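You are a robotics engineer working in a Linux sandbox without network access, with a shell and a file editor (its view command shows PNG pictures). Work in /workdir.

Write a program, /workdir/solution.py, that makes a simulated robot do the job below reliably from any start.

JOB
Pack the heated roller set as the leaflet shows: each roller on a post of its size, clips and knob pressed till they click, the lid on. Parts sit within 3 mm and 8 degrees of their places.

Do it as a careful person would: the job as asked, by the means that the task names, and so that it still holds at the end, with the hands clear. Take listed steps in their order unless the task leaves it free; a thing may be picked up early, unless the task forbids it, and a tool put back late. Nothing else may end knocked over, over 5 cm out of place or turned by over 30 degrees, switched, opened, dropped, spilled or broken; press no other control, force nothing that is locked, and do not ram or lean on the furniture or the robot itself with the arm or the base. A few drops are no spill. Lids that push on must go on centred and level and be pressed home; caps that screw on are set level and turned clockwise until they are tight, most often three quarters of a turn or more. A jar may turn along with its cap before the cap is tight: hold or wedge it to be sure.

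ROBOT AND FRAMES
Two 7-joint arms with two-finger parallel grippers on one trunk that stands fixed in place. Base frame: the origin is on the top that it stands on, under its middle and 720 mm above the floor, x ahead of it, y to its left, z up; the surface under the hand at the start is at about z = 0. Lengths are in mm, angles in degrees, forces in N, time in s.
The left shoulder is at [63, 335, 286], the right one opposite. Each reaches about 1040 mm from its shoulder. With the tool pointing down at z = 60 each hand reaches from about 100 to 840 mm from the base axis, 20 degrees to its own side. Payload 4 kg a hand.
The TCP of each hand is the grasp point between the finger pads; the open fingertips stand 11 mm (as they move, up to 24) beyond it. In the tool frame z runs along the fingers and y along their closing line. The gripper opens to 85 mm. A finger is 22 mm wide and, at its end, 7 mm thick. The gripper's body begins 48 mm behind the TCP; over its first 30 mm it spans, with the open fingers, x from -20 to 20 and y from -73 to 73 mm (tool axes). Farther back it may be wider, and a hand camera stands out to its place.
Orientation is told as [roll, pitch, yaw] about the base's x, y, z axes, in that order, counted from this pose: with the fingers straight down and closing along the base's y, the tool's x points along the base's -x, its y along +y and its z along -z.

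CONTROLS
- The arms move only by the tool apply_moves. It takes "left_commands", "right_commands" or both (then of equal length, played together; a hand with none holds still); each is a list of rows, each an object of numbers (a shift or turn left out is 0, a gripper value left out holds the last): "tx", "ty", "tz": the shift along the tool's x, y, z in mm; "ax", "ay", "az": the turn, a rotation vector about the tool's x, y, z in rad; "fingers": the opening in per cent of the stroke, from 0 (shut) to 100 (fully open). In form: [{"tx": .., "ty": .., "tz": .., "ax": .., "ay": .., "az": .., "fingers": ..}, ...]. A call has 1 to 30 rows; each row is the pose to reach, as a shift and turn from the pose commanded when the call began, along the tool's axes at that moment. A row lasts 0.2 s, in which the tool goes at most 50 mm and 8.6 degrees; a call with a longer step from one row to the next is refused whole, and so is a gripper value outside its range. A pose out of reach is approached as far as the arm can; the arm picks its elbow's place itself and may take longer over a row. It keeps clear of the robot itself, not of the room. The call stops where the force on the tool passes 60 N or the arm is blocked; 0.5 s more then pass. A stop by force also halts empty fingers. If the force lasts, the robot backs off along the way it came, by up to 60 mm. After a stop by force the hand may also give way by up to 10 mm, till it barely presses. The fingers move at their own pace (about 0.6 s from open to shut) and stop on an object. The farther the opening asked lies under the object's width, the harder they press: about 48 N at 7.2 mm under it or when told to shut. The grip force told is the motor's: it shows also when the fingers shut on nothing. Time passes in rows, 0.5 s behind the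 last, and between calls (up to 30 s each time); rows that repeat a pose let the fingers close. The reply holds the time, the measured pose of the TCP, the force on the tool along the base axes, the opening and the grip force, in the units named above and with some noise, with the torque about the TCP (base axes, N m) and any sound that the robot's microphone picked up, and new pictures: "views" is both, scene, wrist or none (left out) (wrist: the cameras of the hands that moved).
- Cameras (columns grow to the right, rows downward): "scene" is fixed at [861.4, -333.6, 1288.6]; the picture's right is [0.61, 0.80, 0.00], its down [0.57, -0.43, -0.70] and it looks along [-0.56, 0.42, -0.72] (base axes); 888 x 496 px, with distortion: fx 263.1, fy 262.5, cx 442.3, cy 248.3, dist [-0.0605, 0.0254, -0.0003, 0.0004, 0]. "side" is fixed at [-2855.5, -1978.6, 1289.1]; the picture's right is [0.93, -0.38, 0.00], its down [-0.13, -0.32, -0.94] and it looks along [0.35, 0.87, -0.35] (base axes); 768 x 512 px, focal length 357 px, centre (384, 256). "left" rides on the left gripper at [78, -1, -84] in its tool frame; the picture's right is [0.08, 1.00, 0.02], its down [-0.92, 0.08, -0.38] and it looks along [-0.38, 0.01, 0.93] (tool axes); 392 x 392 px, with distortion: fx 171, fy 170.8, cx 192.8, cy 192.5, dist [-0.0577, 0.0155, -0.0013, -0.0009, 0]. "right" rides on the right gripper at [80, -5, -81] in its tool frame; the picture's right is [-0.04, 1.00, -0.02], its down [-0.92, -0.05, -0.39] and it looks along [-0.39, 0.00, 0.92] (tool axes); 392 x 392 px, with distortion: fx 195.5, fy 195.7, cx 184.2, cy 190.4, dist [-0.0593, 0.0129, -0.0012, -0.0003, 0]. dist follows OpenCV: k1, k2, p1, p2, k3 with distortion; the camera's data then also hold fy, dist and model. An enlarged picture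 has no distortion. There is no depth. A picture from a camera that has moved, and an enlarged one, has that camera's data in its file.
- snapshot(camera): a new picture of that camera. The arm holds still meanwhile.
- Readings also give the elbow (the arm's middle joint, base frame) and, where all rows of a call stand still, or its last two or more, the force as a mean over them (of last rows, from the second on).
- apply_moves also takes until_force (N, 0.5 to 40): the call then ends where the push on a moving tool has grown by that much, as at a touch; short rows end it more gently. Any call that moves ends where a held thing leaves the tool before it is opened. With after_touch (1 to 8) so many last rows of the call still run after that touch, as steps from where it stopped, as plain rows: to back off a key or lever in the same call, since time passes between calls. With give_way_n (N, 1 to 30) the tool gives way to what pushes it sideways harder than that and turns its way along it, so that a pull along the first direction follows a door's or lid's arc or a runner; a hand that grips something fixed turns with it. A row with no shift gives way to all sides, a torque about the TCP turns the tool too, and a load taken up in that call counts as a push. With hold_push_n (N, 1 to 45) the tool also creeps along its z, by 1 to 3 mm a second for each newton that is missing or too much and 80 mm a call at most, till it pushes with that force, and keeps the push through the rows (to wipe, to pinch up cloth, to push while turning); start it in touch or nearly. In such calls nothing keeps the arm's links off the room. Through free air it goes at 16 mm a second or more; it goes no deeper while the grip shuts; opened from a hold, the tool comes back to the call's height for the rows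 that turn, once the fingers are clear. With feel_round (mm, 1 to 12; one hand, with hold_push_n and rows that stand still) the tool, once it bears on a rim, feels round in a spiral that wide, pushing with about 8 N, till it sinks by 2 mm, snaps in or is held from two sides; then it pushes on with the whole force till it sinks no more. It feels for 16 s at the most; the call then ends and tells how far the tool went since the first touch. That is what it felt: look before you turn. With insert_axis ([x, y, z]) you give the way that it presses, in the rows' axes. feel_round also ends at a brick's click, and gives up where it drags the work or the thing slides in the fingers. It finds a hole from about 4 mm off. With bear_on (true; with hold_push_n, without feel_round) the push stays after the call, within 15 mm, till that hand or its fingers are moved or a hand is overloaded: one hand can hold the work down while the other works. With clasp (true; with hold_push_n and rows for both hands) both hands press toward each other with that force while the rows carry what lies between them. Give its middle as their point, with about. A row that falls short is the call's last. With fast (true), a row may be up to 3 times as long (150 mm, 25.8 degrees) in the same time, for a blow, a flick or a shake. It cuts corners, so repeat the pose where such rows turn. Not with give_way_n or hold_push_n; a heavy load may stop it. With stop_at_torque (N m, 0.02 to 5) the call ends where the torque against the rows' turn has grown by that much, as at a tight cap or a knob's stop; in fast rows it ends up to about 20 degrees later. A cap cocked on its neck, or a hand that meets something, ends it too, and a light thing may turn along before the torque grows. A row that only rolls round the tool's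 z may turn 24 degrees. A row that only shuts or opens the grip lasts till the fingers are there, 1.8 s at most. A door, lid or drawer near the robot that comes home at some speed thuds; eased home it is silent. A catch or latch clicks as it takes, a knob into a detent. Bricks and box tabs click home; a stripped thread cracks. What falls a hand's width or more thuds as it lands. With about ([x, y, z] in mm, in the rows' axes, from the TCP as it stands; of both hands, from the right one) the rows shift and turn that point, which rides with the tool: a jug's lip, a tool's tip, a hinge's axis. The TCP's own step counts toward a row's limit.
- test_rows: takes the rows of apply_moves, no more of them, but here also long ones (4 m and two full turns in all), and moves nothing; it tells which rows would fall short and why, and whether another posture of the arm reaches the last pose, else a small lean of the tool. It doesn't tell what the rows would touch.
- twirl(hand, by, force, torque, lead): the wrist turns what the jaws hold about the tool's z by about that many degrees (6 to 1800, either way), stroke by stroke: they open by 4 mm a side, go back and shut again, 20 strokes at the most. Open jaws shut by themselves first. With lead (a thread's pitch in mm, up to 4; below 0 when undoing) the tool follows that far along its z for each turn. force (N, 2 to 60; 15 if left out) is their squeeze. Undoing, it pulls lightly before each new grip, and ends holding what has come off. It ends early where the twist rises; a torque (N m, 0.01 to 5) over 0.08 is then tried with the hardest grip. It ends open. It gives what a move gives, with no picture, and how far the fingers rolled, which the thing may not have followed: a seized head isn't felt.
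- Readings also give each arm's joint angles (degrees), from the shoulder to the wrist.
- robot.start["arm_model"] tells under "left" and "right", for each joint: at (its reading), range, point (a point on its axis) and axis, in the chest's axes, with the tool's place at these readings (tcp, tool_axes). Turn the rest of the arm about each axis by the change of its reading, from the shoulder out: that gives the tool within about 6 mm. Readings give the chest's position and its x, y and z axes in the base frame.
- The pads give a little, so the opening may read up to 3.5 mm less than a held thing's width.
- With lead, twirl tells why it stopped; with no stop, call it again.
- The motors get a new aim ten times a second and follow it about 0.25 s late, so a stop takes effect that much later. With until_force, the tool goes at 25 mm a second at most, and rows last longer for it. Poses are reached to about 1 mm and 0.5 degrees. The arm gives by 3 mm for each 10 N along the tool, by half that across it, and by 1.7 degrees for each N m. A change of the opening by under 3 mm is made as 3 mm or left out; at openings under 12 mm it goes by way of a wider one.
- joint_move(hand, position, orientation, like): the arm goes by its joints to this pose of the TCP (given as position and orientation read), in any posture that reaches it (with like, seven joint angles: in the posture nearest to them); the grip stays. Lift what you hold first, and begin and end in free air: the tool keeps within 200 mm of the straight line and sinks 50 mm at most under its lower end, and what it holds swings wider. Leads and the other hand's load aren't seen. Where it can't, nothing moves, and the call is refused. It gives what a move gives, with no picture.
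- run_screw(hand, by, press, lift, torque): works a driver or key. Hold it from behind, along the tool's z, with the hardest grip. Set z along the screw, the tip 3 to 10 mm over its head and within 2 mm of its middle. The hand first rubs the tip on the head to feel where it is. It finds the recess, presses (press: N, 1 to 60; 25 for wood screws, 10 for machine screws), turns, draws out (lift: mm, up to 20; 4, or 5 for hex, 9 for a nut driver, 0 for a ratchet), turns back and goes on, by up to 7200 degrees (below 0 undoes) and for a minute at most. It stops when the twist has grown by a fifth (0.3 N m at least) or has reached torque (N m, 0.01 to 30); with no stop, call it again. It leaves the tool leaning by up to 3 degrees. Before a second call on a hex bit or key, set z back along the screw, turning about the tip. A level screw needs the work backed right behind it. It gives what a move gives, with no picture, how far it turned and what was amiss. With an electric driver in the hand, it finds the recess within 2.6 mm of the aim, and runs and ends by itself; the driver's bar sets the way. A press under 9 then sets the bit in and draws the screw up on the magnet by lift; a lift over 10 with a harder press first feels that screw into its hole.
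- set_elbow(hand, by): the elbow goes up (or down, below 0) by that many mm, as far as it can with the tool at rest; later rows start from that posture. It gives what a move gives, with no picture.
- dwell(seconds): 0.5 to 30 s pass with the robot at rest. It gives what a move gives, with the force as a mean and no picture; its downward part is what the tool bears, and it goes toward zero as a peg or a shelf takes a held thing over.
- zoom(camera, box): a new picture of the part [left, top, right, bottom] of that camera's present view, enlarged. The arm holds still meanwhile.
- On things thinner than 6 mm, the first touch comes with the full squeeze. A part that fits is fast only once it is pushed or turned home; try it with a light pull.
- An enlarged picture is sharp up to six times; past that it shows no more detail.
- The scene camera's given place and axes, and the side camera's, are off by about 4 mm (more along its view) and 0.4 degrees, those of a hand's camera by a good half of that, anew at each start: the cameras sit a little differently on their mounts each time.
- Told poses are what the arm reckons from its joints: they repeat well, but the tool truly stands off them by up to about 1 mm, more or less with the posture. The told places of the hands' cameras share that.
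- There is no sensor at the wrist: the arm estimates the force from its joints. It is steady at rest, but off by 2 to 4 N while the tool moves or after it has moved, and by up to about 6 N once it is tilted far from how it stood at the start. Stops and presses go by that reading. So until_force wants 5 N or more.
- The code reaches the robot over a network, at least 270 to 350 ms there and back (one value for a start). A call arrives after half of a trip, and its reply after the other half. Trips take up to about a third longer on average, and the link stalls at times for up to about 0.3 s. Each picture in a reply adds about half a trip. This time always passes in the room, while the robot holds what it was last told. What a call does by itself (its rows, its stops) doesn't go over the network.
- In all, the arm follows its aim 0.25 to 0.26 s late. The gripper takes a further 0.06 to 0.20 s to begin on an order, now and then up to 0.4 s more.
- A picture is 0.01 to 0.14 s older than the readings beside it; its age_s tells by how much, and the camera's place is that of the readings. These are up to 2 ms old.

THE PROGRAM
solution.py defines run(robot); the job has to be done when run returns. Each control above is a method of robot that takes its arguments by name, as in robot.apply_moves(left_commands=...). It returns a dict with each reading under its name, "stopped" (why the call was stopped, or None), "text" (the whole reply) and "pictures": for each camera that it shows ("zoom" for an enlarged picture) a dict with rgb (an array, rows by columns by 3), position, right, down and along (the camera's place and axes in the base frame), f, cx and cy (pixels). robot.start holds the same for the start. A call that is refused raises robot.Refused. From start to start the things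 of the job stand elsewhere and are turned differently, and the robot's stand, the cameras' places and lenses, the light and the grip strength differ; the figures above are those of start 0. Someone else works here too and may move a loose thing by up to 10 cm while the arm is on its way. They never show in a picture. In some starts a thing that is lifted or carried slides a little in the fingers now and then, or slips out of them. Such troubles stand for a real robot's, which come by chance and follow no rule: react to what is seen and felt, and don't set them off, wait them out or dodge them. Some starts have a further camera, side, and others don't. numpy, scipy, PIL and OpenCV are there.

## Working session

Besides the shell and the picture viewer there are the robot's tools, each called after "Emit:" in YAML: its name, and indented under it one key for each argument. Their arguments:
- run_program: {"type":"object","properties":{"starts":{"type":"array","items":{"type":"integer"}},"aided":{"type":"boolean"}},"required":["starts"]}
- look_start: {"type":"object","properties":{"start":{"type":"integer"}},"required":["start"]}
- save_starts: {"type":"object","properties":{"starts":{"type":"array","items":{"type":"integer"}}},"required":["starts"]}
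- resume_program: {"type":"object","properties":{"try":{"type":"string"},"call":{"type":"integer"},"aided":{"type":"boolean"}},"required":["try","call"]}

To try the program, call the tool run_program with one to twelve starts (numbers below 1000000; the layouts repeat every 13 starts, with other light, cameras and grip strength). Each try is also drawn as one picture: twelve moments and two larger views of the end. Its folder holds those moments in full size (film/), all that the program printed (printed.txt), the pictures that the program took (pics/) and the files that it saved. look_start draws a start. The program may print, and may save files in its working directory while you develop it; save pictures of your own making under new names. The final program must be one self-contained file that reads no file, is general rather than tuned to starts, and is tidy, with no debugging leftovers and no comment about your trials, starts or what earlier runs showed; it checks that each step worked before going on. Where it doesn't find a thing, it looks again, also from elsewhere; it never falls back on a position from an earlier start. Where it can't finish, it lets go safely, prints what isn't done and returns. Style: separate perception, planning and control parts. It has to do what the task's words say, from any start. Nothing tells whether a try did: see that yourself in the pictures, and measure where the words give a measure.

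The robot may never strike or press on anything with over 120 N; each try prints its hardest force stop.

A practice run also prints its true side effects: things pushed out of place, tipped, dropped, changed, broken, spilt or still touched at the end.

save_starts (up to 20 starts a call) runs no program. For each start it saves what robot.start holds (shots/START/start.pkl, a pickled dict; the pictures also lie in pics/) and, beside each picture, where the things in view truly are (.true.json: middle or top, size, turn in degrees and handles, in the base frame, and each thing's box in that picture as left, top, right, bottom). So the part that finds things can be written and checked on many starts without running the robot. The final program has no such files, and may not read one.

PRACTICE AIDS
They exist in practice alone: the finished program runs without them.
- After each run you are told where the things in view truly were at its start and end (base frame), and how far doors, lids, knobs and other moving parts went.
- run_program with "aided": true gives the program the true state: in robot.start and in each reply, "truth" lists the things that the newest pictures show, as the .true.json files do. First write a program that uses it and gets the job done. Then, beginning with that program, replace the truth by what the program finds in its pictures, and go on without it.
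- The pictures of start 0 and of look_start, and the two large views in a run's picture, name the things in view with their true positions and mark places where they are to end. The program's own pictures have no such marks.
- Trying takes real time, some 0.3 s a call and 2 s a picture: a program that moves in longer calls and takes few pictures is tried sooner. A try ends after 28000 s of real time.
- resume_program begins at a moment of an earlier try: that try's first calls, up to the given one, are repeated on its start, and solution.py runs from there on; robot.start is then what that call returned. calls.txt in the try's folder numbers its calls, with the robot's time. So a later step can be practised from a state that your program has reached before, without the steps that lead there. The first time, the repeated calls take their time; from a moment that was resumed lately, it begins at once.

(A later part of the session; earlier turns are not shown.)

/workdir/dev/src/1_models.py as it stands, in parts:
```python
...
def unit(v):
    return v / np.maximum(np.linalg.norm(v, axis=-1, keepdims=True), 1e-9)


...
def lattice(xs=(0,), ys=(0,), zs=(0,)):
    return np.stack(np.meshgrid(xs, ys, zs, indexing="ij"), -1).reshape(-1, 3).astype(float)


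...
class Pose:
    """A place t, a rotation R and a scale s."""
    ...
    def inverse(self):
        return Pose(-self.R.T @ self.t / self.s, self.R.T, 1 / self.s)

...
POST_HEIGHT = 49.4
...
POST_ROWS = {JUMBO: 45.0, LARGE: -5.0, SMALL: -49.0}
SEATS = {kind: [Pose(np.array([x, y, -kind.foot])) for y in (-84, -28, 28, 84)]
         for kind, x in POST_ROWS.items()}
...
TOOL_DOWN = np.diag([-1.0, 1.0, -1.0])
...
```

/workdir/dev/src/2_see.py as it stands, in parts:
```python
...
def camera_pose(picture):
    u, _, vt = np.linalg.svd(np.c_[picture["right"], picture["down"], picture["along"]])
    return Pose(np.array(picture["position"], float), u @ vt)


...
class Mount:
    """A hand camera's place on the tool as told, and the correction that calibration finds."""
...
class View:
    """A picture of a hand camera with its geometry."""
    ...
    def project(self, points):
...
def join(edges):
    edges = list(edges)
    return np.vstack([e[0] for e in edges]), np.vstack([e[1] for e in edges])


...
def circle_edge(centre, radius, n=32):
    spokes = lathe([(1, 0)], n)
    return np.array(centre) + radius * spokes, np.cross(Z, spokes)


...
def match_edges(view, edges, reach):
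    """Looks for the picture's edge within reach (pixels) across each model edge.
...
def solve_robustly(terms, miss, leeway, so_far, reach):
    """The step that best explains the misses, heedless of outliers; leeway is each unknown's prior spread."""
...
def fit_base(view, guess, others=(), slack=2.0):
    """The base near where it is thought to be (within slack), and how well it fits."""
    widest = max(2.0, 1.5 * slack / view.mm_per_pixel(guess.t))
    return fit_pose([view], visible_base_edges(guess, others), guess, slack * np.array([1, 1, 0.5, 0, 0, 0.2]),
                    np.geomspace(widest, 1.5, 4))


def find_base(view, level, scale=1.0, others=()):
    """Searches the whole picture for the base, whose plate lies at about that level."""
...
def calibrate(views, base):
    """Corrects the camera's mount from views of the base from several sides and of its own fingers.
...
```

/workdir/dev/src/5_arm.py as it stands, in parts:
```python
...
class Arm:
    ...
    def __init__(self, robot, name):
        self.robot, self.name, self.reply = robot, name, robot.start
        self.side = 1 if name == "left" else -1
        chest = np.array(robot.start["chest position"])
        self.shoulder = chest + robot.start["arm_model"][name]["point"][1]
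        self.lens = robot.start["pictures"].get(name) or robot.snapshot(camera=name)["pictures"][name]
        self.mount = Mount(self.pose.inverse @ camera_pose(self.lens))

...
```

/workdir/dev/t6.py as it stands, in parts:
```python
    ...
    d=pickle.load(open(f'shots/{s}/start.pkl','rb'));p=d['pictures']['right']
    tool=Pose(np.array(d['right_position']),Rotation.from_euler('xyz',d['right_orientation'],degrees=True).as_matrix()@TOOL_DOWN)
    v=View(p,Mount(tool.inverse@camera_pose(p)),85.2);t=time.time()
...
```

View /tmp/m.png

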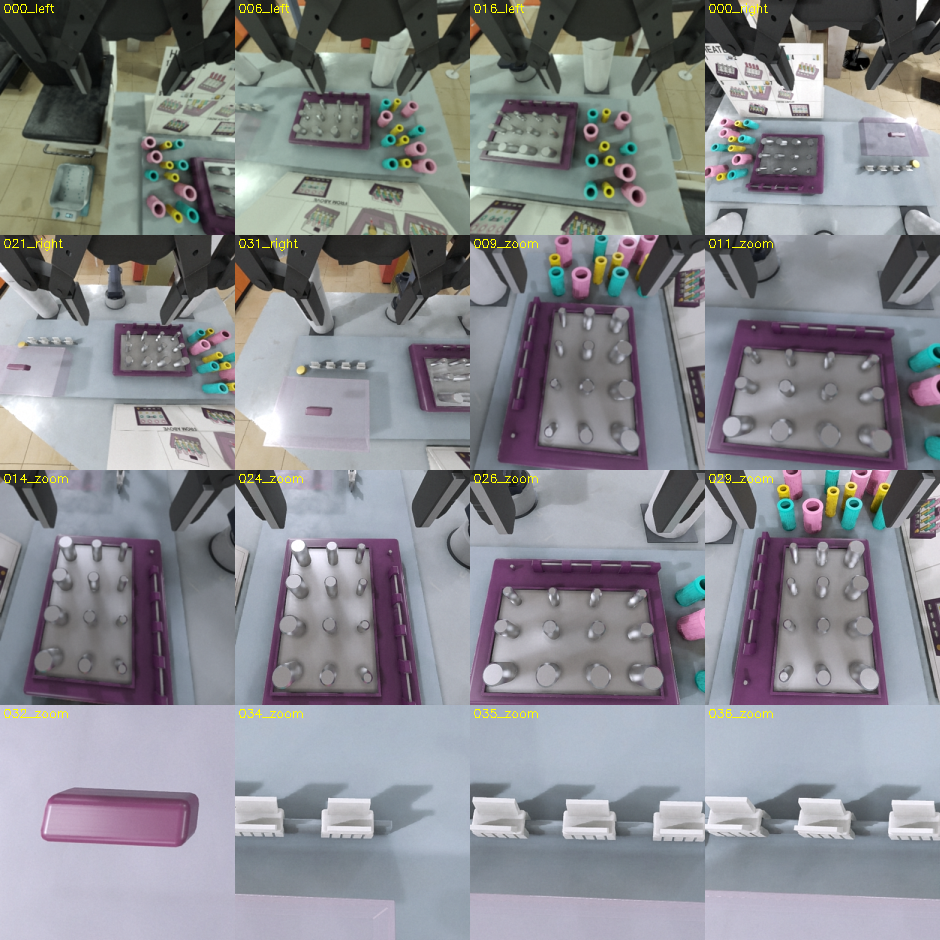

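```bash
cd /workdir && cat > dev/d.py <<'EOF'
import pickle,glob,sys,os,time,json
src=''.join(open(f).read() for f in sorted(glob.glob('/workdir/dev/src/*.py')))
open('/tmp/_src.py','w').write(src)
exec(compile(src,'/tmp/_src.py','exec'))
np.set_printoptions(precision=2, suppress=True, linewidth=200)
def toolpose(r,n):
    return Pose(np.array(r[n+'_position'],float),Rotation.from_euler('xyz',r[n+'_orientation'],degrees=True).as_matrix()@TOOL_DOWN)
def load(run):
    L=pickle.load(open(glob.glob('/workdir/runs/%s/log.pkl'%run)[0],'rb'))
    st=L[0][2];M={n:Mount(toolpose(st,n).inverse@camera_pose(st['pictures'][n])) for n in('left','right')}
    V={};last=st
    for i,(n,kw,r) in enumerate(L):
        if n=='mount': M[kw['name']].fix=Pose(kw['t'],kw['R']);continue
        if 'left_finger_gap' in r: last=r
        if n in('snapshot','zoom') and 'pictures' in r:
            p=dict(list(r['pictures'].values())[0]);p['rgb']=cv2.imdecode(p['rgb'],1)
            v=View(p,M[kw['camera']],last[kw['camera']+'_finger_gap']);v.name=kw['camera'];v.kind=n;v.last=last;v.box=kw.get('box');V[i]=v
    return L,V,M
def draw(v,edges=(),k=2,reach=None,texts=()):
    im=cv2.resize(v.rgb.astype(np.uint8)[...,::-1],None,fx=k,fy=k,interpolation=cv2.INTER_CUBIC)
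    cols=[(0,0,255),(0,255,0),(255,0,0),(0,255,255)]
    for j,e in enumerate(edges):
        for p in v.project(e[0]):
            cv2.circle(im,tuple(np.rint(((np.clip(p,-999,999)+.5)*k-.5)*8).astype(int).tolist()),6,cols[j%4],-1,cv2.LINE_AA,3)
    im=im[::-1,::-1].copy()
    for j,t in enumerate(texts): cv2.putText(im,t,(3,12+13*j),0,0.42,(0,0,0),3);cv2.putText(im,t,(3,12+13*j),0,0.42,(0,255,255),1)
    return im
def sheet(ims,cols,out='/tmp/m.png',scale=1):
    H=max(i.shape[0] for i in ims);W=max(i.shape[1] for i in ims)
    M=np.zeros(((len(ims)+cols-1)//cols*H,cols*W,3),np.uint8)
    for k,i in enumerate(ims): M[k//cols*H:k//cols*H+i.shape[0],k%cols*W:k%cols*W+i.shape[1]]=i
    cv2.imwrite(out,M if scale==1 else cv2.resize(M,None,fx=scale,fy=scale,interpolation=cv2.INTER_AREA))
rv=lambda R:Rotation.from_matrix(R).as_rotvec(degrees=True)
EOF
cat > dev/t7.py <<'EOF'
exec(open('/workdir/dev/d.py').read())
for run in('007_start11','007_start2','007_start12'):
    L,V,M=load(run)
    print(run,[ (t['name'],t['centre']) for t in L[0][2]['truth'][:1]])
    for s,zs in((4,(6,8,10)),(15,(17,19,21))):
        b=find_base(V[s],42);vs=[V[i] for i in zs];b,q=calibrate(vs,b)
        print(' ',b.t,round(b.s,4),q,vs[0].mount.fix.t,rv(vs[0].mount.fix.R),'f',V[s].focal,vs[0].focal, vs[0].box, vs[0].centre+.5, V[s].centre+.5)
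        # post top circles
        for v in vs:
            out=[]
            for kind in POST_ROWS:
                for seat in SEATS[kind]:
                    c=b(seat.t*(1,1,0)+POST_HEIGHT*Z)
                    p,m,g=match_edges(v,circle_edge(c,kind.bore-2.4,32),2.5)
                    A=np.c_[g[:,:2],(unit(p-c)*g).sum(1)]
                    out.append(solve_robustly(A,m,np.ones(3)*5,np.zeros(3),2))
            out=np.array(out);print('     posts',np.median(out,0),out.std(0))
        for i in (s,):
            bb,q=fit_base(V[i],b);print('     snapshot',bb.t-b.t,q)
EOF
python dev/t7.py
```

```text
007_start11 [('jumbo heated roller', [245.0, 410.0, 40.0])]
  [301.94 132.13  47.01] 0.9966 0.9502762430939227 [ 0.14  0.31 -4.13] [ 0.34 -0.03 -0.11] f [174.8 174.7] [273.4 273.4] [60.92656736116324, 57.232300828510986, 295.588424474437, 291.8941579417847] [228.9 229.9] [197.2 194.5]
     posts [0.27 0.16 0.07] [0.21 0.31 0.3 ]
     posts [0.01 0.14 0.15] [0.18 0.13 0.2 ]
     posts [-0.02  0.14  0.05] [0.25 0.22 0.22]
     snapshot [0.86 1.62 1.54] 0.8461538461538461
  [302.64 132.59  47.59] 0.9956 0.945054945054945 [ 0.2  -1.52  2.28] [-0.08 -0.09 -0.1 ] f [163.1 162.7] [287.5 287.5] [74.02091024228935, 79.1451632051768, 288.9526989317369, 294.07695189462436] [215.3 220.1] [191.9 199.2]
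     posts [ 0.05 -0.23  0.01] [0.21 0.12 0.14]
     posts [-0.16  0.15 -0.  ] [0.14 0.2  0.09]
     posts [0.01 0.06 0.08] [0.21 0.3  0.21]
     snapshot [ 0.37 -0.54  0.34] 0.7636363636363637
007_start2 [('jumbo heated roller', [217.0, 439.0, 35.0])]
  [307.88 184.44  41.82] 1.0014 0.9120879120879121 [ 0.31 -2.54 -0.05] [ 0.    0.03 -0.17] f [173.  173.3] [251.7 251.7] [87.24398212564891, 28.264924083576986, 333.337063015746, 274.3580049736741] [162.5 254.1] [189.4 186.8]
     posts [0.02 0.05 0.14] [0.25 0.18 0.25]
     posts [-0.06 -0.1   0.08] [0.25 0.17 0.24]
     posts [-0.09 -0.01  0.05] [0.21 0.15 0.2 ]
     snapshot [0.33 0.14 0.13] 0.7125748502994012
  [308.41 184.4   39.61] 1.0116 0.8784530386740331 [-0.41  2.07  0.03] [-0.29  0.09  0.  ] f [154.2 154.2] [270.5 270.5] [94.30719471516429, 61.87524748882666, 309.6009506044288, 277.16900337809125] [187.1 247.3] [197.2 197.7]
     posts [-0.12 -0.49  0.06] [0.17 0.12 0.16]
     posts [-0.06  0.09  0.14] [0.07 0.16 0.08]
     posts [0.05 0.03 0.11] [0.22 0.2  0.25]
     snapshot [-1.78  0.8  -0.58] 0.8066666666666666
007_start12 [('jumbo heated roller', [235.0, 397.0, 37.0])]
  [303.64 131.76  42.57] 1.003 0.9 [ 0.89  0.54 -0.89] [-0.09 -0.25  0.24] f [195.1 194.9] [281.4 281.4] [80.51303417747039, 38.418274515223516, 341.91398042927545, 299.8192207670286] [174.  230.6] [196.9 191.7]
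     posts [-0.18  0.04  0.07] [0.21 0.17 0.16]
     posts [-0.31 -0.04  0.1 ] [0.09 0.14 0.1 ]
     posts [0.06 0.1  0.11] [0.16 0.2  0.24]
     snapshot [-0.28  0.82  0.04] 0.7435897435897436
  [303.74 131.55  42.77] 1.0026 0.9222222222222223 [ 0.53 -0.4   0.75] [ 0.02 -0.13  0.08] f [202.7 202.2] [261.6 261.6] [36.96238997031978, 12.719551423933012, 317.9285472580574, 293.6857087116706] [214.3 257.4] [189.5 194. ]
     posts [-0.06  0.07  0.07] [0.2  0.14 0.19]
     posts [-0.15  0.04  0.11] [0.18 0.12 0.17]
     posts [-0.01  0.17  0.12] [0.26 0.29 0.28]
     snapshot [-0.12  0.01 -0.15] 0.8253012048192772
```

Emit:
save_starts:
  starts: [101,2002,30003,400004,500005,999999,7777,123456,654321,88888,1000,5000,250,31415,271828,900001]

```text
shots/101: start.pkl, pics/000_scene.true.json, pics/000_right.true.json, pics/000_left.true.json, pics/000_side.true.json
shots/2002: start.pkl, pics/000_scene.true.json, pics/000_right.true.json, pics/000_left.true.json, pics/000_side.true.json
shots/30003: start.pkl, pics/000_scene.true.json, pics/000_right.true.json, pics/000_left.true.json, pics/000_side.true.json
shots/400004: start.pkl, pics/000_scene.true.json, pics/000_right.true.json, pics/000_left.true.json, pics/000_side.true.json
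shots/500005: start.pkl, pics/000_scene.true.json, pics/000_right.true.json, pics/000_left.true.json, pics/000_side.true.json
shots/999999: start.pkl, pics/000_scene.true.json, pics/000_right.true.json, pics/000_left.true.json, pics/000_side.true.json
shots/7777: start.pkl, pics/000_scene.true.json, pics/000_right.true.json, pics/000_left.true.json, pics/000_side.true.json
shots/123456: start.pkl, pics/000_scene.true.json, pics/000_right.true.json, pics/000_left.true.json, pics/000_side.true.json
shots/654321: start.pkl, pics/000_scene.true.json, pics/000_right.true.json, pics/000_left.true.json, pics/000_side.true.json
shots/88888: start.pkl, pics/000_scene.true.json, pics/000_right.true.json, pics/000_left.true.json
shots/1000: start.pkl, pics/000_scene.true.json, pics/000_right.true.json, pics/000_left.true.json, pics/000_side.true.json
shots/5000: start.pkl, pics/000_scene.true.json, pics/000_right.true.json, pics/000_left.true.json, pics/000_side.true.json
shots/250: start.pkl, pics/000_scene.true.json, pics/000_right.true.json, pics/000_left.true.json, pics/000_side.true.json
shots/31415: start.pkl, pics/000_scene.true.json, pics/000_right.true.json, pics/000_left.true.json, pics/000_side.true.json
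shots/271828: start.pkl, pics/000_scene.true.json, pics/000_right.true.json, pics/000_left.true.json, pics/000_side.true.json
shots/900001: start.pkl, pics/000_scene.true.json, pics/000_right.true.json, pics/000_left.true.json, pics/000_side.true.json
```

```bash
cd /workdir && head -c 900 shots/101/pics/000_scene.true.json; python - <<'EOF'
import json,glob,numpy as np
for d in sorted(glob.glob('shots/*'),key=lambda s:int(s[6:])):
    T=json.load(open(d+'/pics/000_scene.true.json'))
    T=T['things'] if isinstance(T,dict) else T
    s=int(d[6:])
    S=sorted({(t['name'][:5],tuple(t.get('size',()))) for t in T})
    R=np.array([t['centre'] for t in T if 'heated' in t['name'] and 'lid' not in t['name']])
    print(s,s%13,len(T),hash(str(S))%1000,R.min(0),R.max(0),[tuple(int(x) for x in t['centre']) for t in T[-4:]])
print(S)
EOF
```

```text
{"time_s": 0.0, "things": [{"name": "jumbo heated roller", "centre": [260.0, 423.0, 39.0], "size": [38.0, 38.0, 60.0], "yaw": 88.0, "tilt": 0, "foot_top_z": [9.0, 69.0]}, {"name": "jumbo heated roller", "centre": [312.0, 329.0, 39.0], "size": [38.0, 38.0, 60.0], "yaw": -154.0, "tilt": 0, "foot_top_z": [9.0, 69.0]}, {"name": "jumbo heated roller", "centre": [381.0, 429.0, 39.0], "size": [38.0, 38.0, 60.0], "yaw": 140.0, "tilt": 0, "foot_top_z": [9.0, 69.0]}, {"name": "jumbo heated roller", "centre": [444.0, 408.0, 39.0], "size": [38.0, 38.0, 60.0], "yaw": 77.0, "tilt": 0, "foot_top_z": [9.0, 69.0]}, {"name": "large heated roller", "centre": [234.0, 318.0, 39.0], "size": [30.0, 30.0, 60.0], "yaw": -10.0, "tilt": 0, "foot_top_z": [9.0, 69.0]}, {"name": "large heated roller", "centre": [323.0, 433.0, 39.0], "size": [30.0, 30.0, 60.0], "yaw": -107.0, "tilt": 0, "foot_top_z": [9.0, 69.0]}, {"n0 0 16 972 [292. 330.  42.] [513. 462.  42.] [(472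, -248, 57), (349, -153, 34), (350, -203, 34), (352, -253, 34)]
1 1 16 972 [235. 317.  37.] [432. 440.  37.] [(372, -250, 52), (255, -153, 28), (255, -202, 28), (255, -250, 28)]
2 2 16 972 [200. 345.  35.] [396. 475.  35.] [(428, -197, 51), (278, -122, 22), (309, -164, 26), (300, -216, 22)]
3 3 16 972 [210. 350.  32.] [409. 470.  32.] [(435, -200, 47), (309, -130, 23), (315, -178, 23), (321, -226, 23)]
4 4 16 972 [214. 348.  41.] [436. 470.  41.] [(414, -229, 56), (289, -138, 33), (292, -188, 33), (296, -237, 33)]
5 5 16 972 [270. 333.  40.] [487. 452.  40.] [(477, -221, 56), (356, -135, 31), (359, -183, 31), (340, -226, 27)]
6 6 16 972 [234. 312.  36.] [420. 433.  36.] [(370, -249, 51), (240, -145, 22), (256, -200, 27), (237, -238, 22)]
7 7 16 972 [229. 349.  35.] [442. 462.  35.] [(423, -232, 51), (299, -141, 27), (302, -190, 27), (305, -239, 27)]
8 8 16 972 [239. 367.  33.] [470. 499.  33.] [(490, -176, 48), (349, -102, 19), (361, -148, 19), (376, -192, 24)]
9 9 16 972 [327. 285.  35.] [530. 397.  35.] [(442, -264, 51), (323, -164, 22), (314, -213, 22), (331, -258, 26)]
10 10 16 972 [234. 299.  39.] [446. 433.  39.] [(377, -255, 55), (262, -157, 31), (261, -205, 31), (261, -254, 31)]
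11 11 16 972 [229. 317.  40.] [432. 424.  40.] [(367, -277, 55), (252, -176, 32), (250, -225, 32), (249, -274, 32)]
12 12 16 972 [235. 303.  37.] [440. 412.  37.] [(364, -265, 52), (239, -156, 23), (241, -203, 23), (261, -268, 23)]
13 0 16 972 [292. 330.  42.] [513. 462.  42.] [(472, -248, 57), (349, -153, 34), (350, -203, 34), (352, -253, 34)]
14 1 16 972 [235. 317.  37.] [432. 440.  37.] [(372, -250, 52), (255, -153, 28), (255, -202, 28), (255, -250, 28)]
15 2 16 972 [200. 345.  35.] [396. 475.  35.] [(428, -197, 51), (278, -122, 22), (309, -164, 26), (300, -216, 22)]
16 3 16 972 [210. 350.  32.] [409. 470.  32.] [(435, -200, 47), (309, -130, 23), (315, -178, 23), (321, -226, 23)]
17 4 16 972 [214. 348.  41.] [436. 470.  41.] [(414, -229, 56), (289, -138, 33), (292, -188, 33), (296, -237, 33)]
18 5 16 972 [270. 334.  40.] [486. 452.  40.] [(478, -221, 56), (356, -135, 31), (359, -183, 31), (340, -226, 27)]
19 6 16 972 [234. 312.  36.] [420. 433.  36.] [(370, -249, 51), (240, -145, 22), (256, -200, 27), (237, -238, 22)]
101 10 16 972 [234. 299.  39.] [446. 433.  39.] [(377, -255, 55), (262, -157, 31), (261, -205, 31), (261, -254, 31)]
250 3 16 972 [210. 350.  32.] [409. 470.  32.] [(435, -200, 47), (309, -130, 23), (315, -178, 23), (321, -226, 23)]
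1000 12 16 972 [235. 303.  37.] [440. 412.  37.] [(364, -265, 52), (239, -156, 23), (241, -202, 23), (261, -268, 23)]
2002 0 16 972 [292. 330.  42.] [513. 462.  42.] [(472, -248, 57), (349, -153, 34), (350, -203, 34), (352, -253, 34)]
5000 8 16 972 [239. 367.  33.] [470. 499.  33.] [(490, -176, 48), (349, -102, 19), (361, -148, 19), (376, -192, 24)]
7777 3 16 972 [210. 350.  32.] [409. 470.  32.] [(435, -200, 47), (309, -130, 23), (315, -178, 23), (321, -226, 23)]
30003 12 16 972 [235. 303.  37.] [440. 412.  37.] [(364, -265, 52), (239, -156, 23), (241, -203, 23), (261, -268, 23)]
31415 7 16 972 [229. 349.  35.] [442. 462.  35.] [(423, -232, 51), (299, -141, 27), (302, -190, 27), (305, -239, 27)]
88888 7 16 972 [229. 349.  35.] [442. 462.  35.] [(423, -232, 51), (299, -141, 27), (302, -190, 27), (305, -239, 27)]
123456 8 16 972 [239. 367.  33.] [470. 499.  33.] [(490, -176, 48), (349, -102, 19), (361, -148, 19), (376, -192, 24)]
271828 11 16 972 [229. 317.  40.] [432. 424.  40.] [(367, -277, 55), (252, -176, 32), (250, -225, 32), (249, -274, 32)]
400004 7 16 972 [229. 349.  35.] [442. 462.  35.] [(423, -232, 51), (299, -141, 27), (302, -190, 27), (305, -239, 27)]
500005 12 16 972 [235. 303.  37.] [440. 412.  37.] [(364, -265, 52), (239, -156, 23), (241, -202, 23), (261, -268, 23)]
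654321 5 16 972 [270. 333.  40.] [487. 452.  40.] [(477, -221, 56), (356, -135, 31), (359, -183, 31), (340, -226, 27)]
900001 11 16 972 [229. 317.  40.] [432. 424.  40.] [(367, -278, 55), (252, -176, 32), (250, -225, 32), (249, -274, 32)]
999999 0 16 972 [292. 330.  42.] [513. 462.  42.] [(472, -248, 57), (349, -153, 34), (350, -203, 34), (352, -253, 34)]
[('butte', (28.0, 17.0, 33.0)), ('jumbo', (38.0, 38.0, 60.0)), ('large', (30.0, 30.0, 60.0)), ('rolle', (230.0, 150.0, 91.0)), ('small', (23.0, 23.0, 60.0))]
```

```bash
cd /workdir && cat > dev/t8.py <<'EOF'
exec(open('/workdir/dev/d.py').read())
ims=[]
for d in sorted(glob.glob('shots/*'),key=lambda s:int(s[6:])):
    st=pickle.load(open(d+'/start.pkl','rb'))
    T=json.load(open(d+'/pics/000_scene.true.json'))['things']
    n='right';m=Mount(toolpose(st,n).inverse@camera_pose(st['pictures'][n]))
    v=View(st['pictures'][n],m,85.2)
    c=v.project(np.array(T[-1]['centre'])).astype(int)
    im=cv2.getRectSubPix(v.rgb.astype(np.uint8),(96,40),tuple(map(float,c)))[...,::-1]
    ims.append(cv2.resize(im,None,fx=3,fy=3,interpolation=cv2.INTER_CUBIC))
sheet(ims,4)
EOF
python dev/t8.py
```

```text
(no output)
```

View /tmp/m.png

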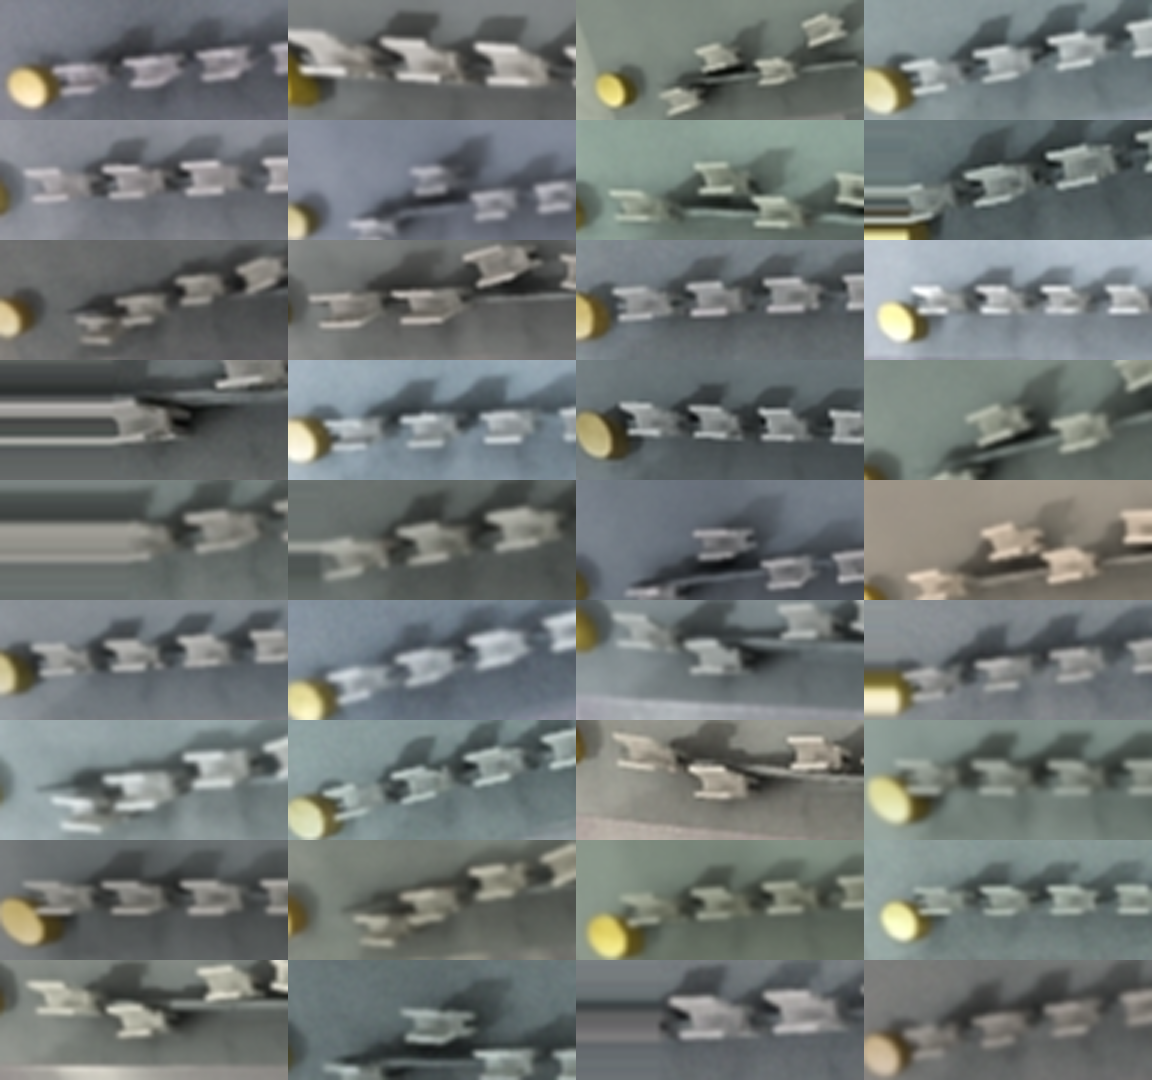

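```bash
cd /workdir && cat > dev/t8.py <<'EOF'
exec(open('/workdir/dev/d.py').read())
ims=[]
for s in range(13):
    d='shots/%d'%s
    st=pickle.load(open(d+'/start.pkl','rb'))
    T=json.load(open(d+'/pics/000_scene.true.json'))['things']
    n='right';m=Mount(toolpose(st,n).inverse@camera_pose(st['pictures'][n]))
    v=View(st['pictures'][n],m,85.2);z=T[0]['centre'][2]-30
    b=find_base(v,z+35.6)
    G=lattice(np.arange(720,100,-3),np.arange(620,-520,-3),[z]).reshape(207,380,3)
    p=v.project(G).astype(np.float32)
    im=cv2.remap(v.rgb.astype(np.uint8),p[...,0],p[...,1],cv2.INTER_LINEAR)[...,::-1].copy()
    px=lambda q:(int((620-q[1])/3),int((720-q[0])/3))
    cv2.line(im,px(b([170,-300,0])),px(b([170,400,0])),(0,0,255),1)
    for t in T[:12]: cv2.circle(im,px(t['centre']),2,(0,0,0),-1)
    cv2.putText(im,str(s),(3,14),0,.5,(0,255,255),1)
    ims.append(im)
sheet(ims,3)
EOF
python dev/t8.py
```

```text
(no output)
```

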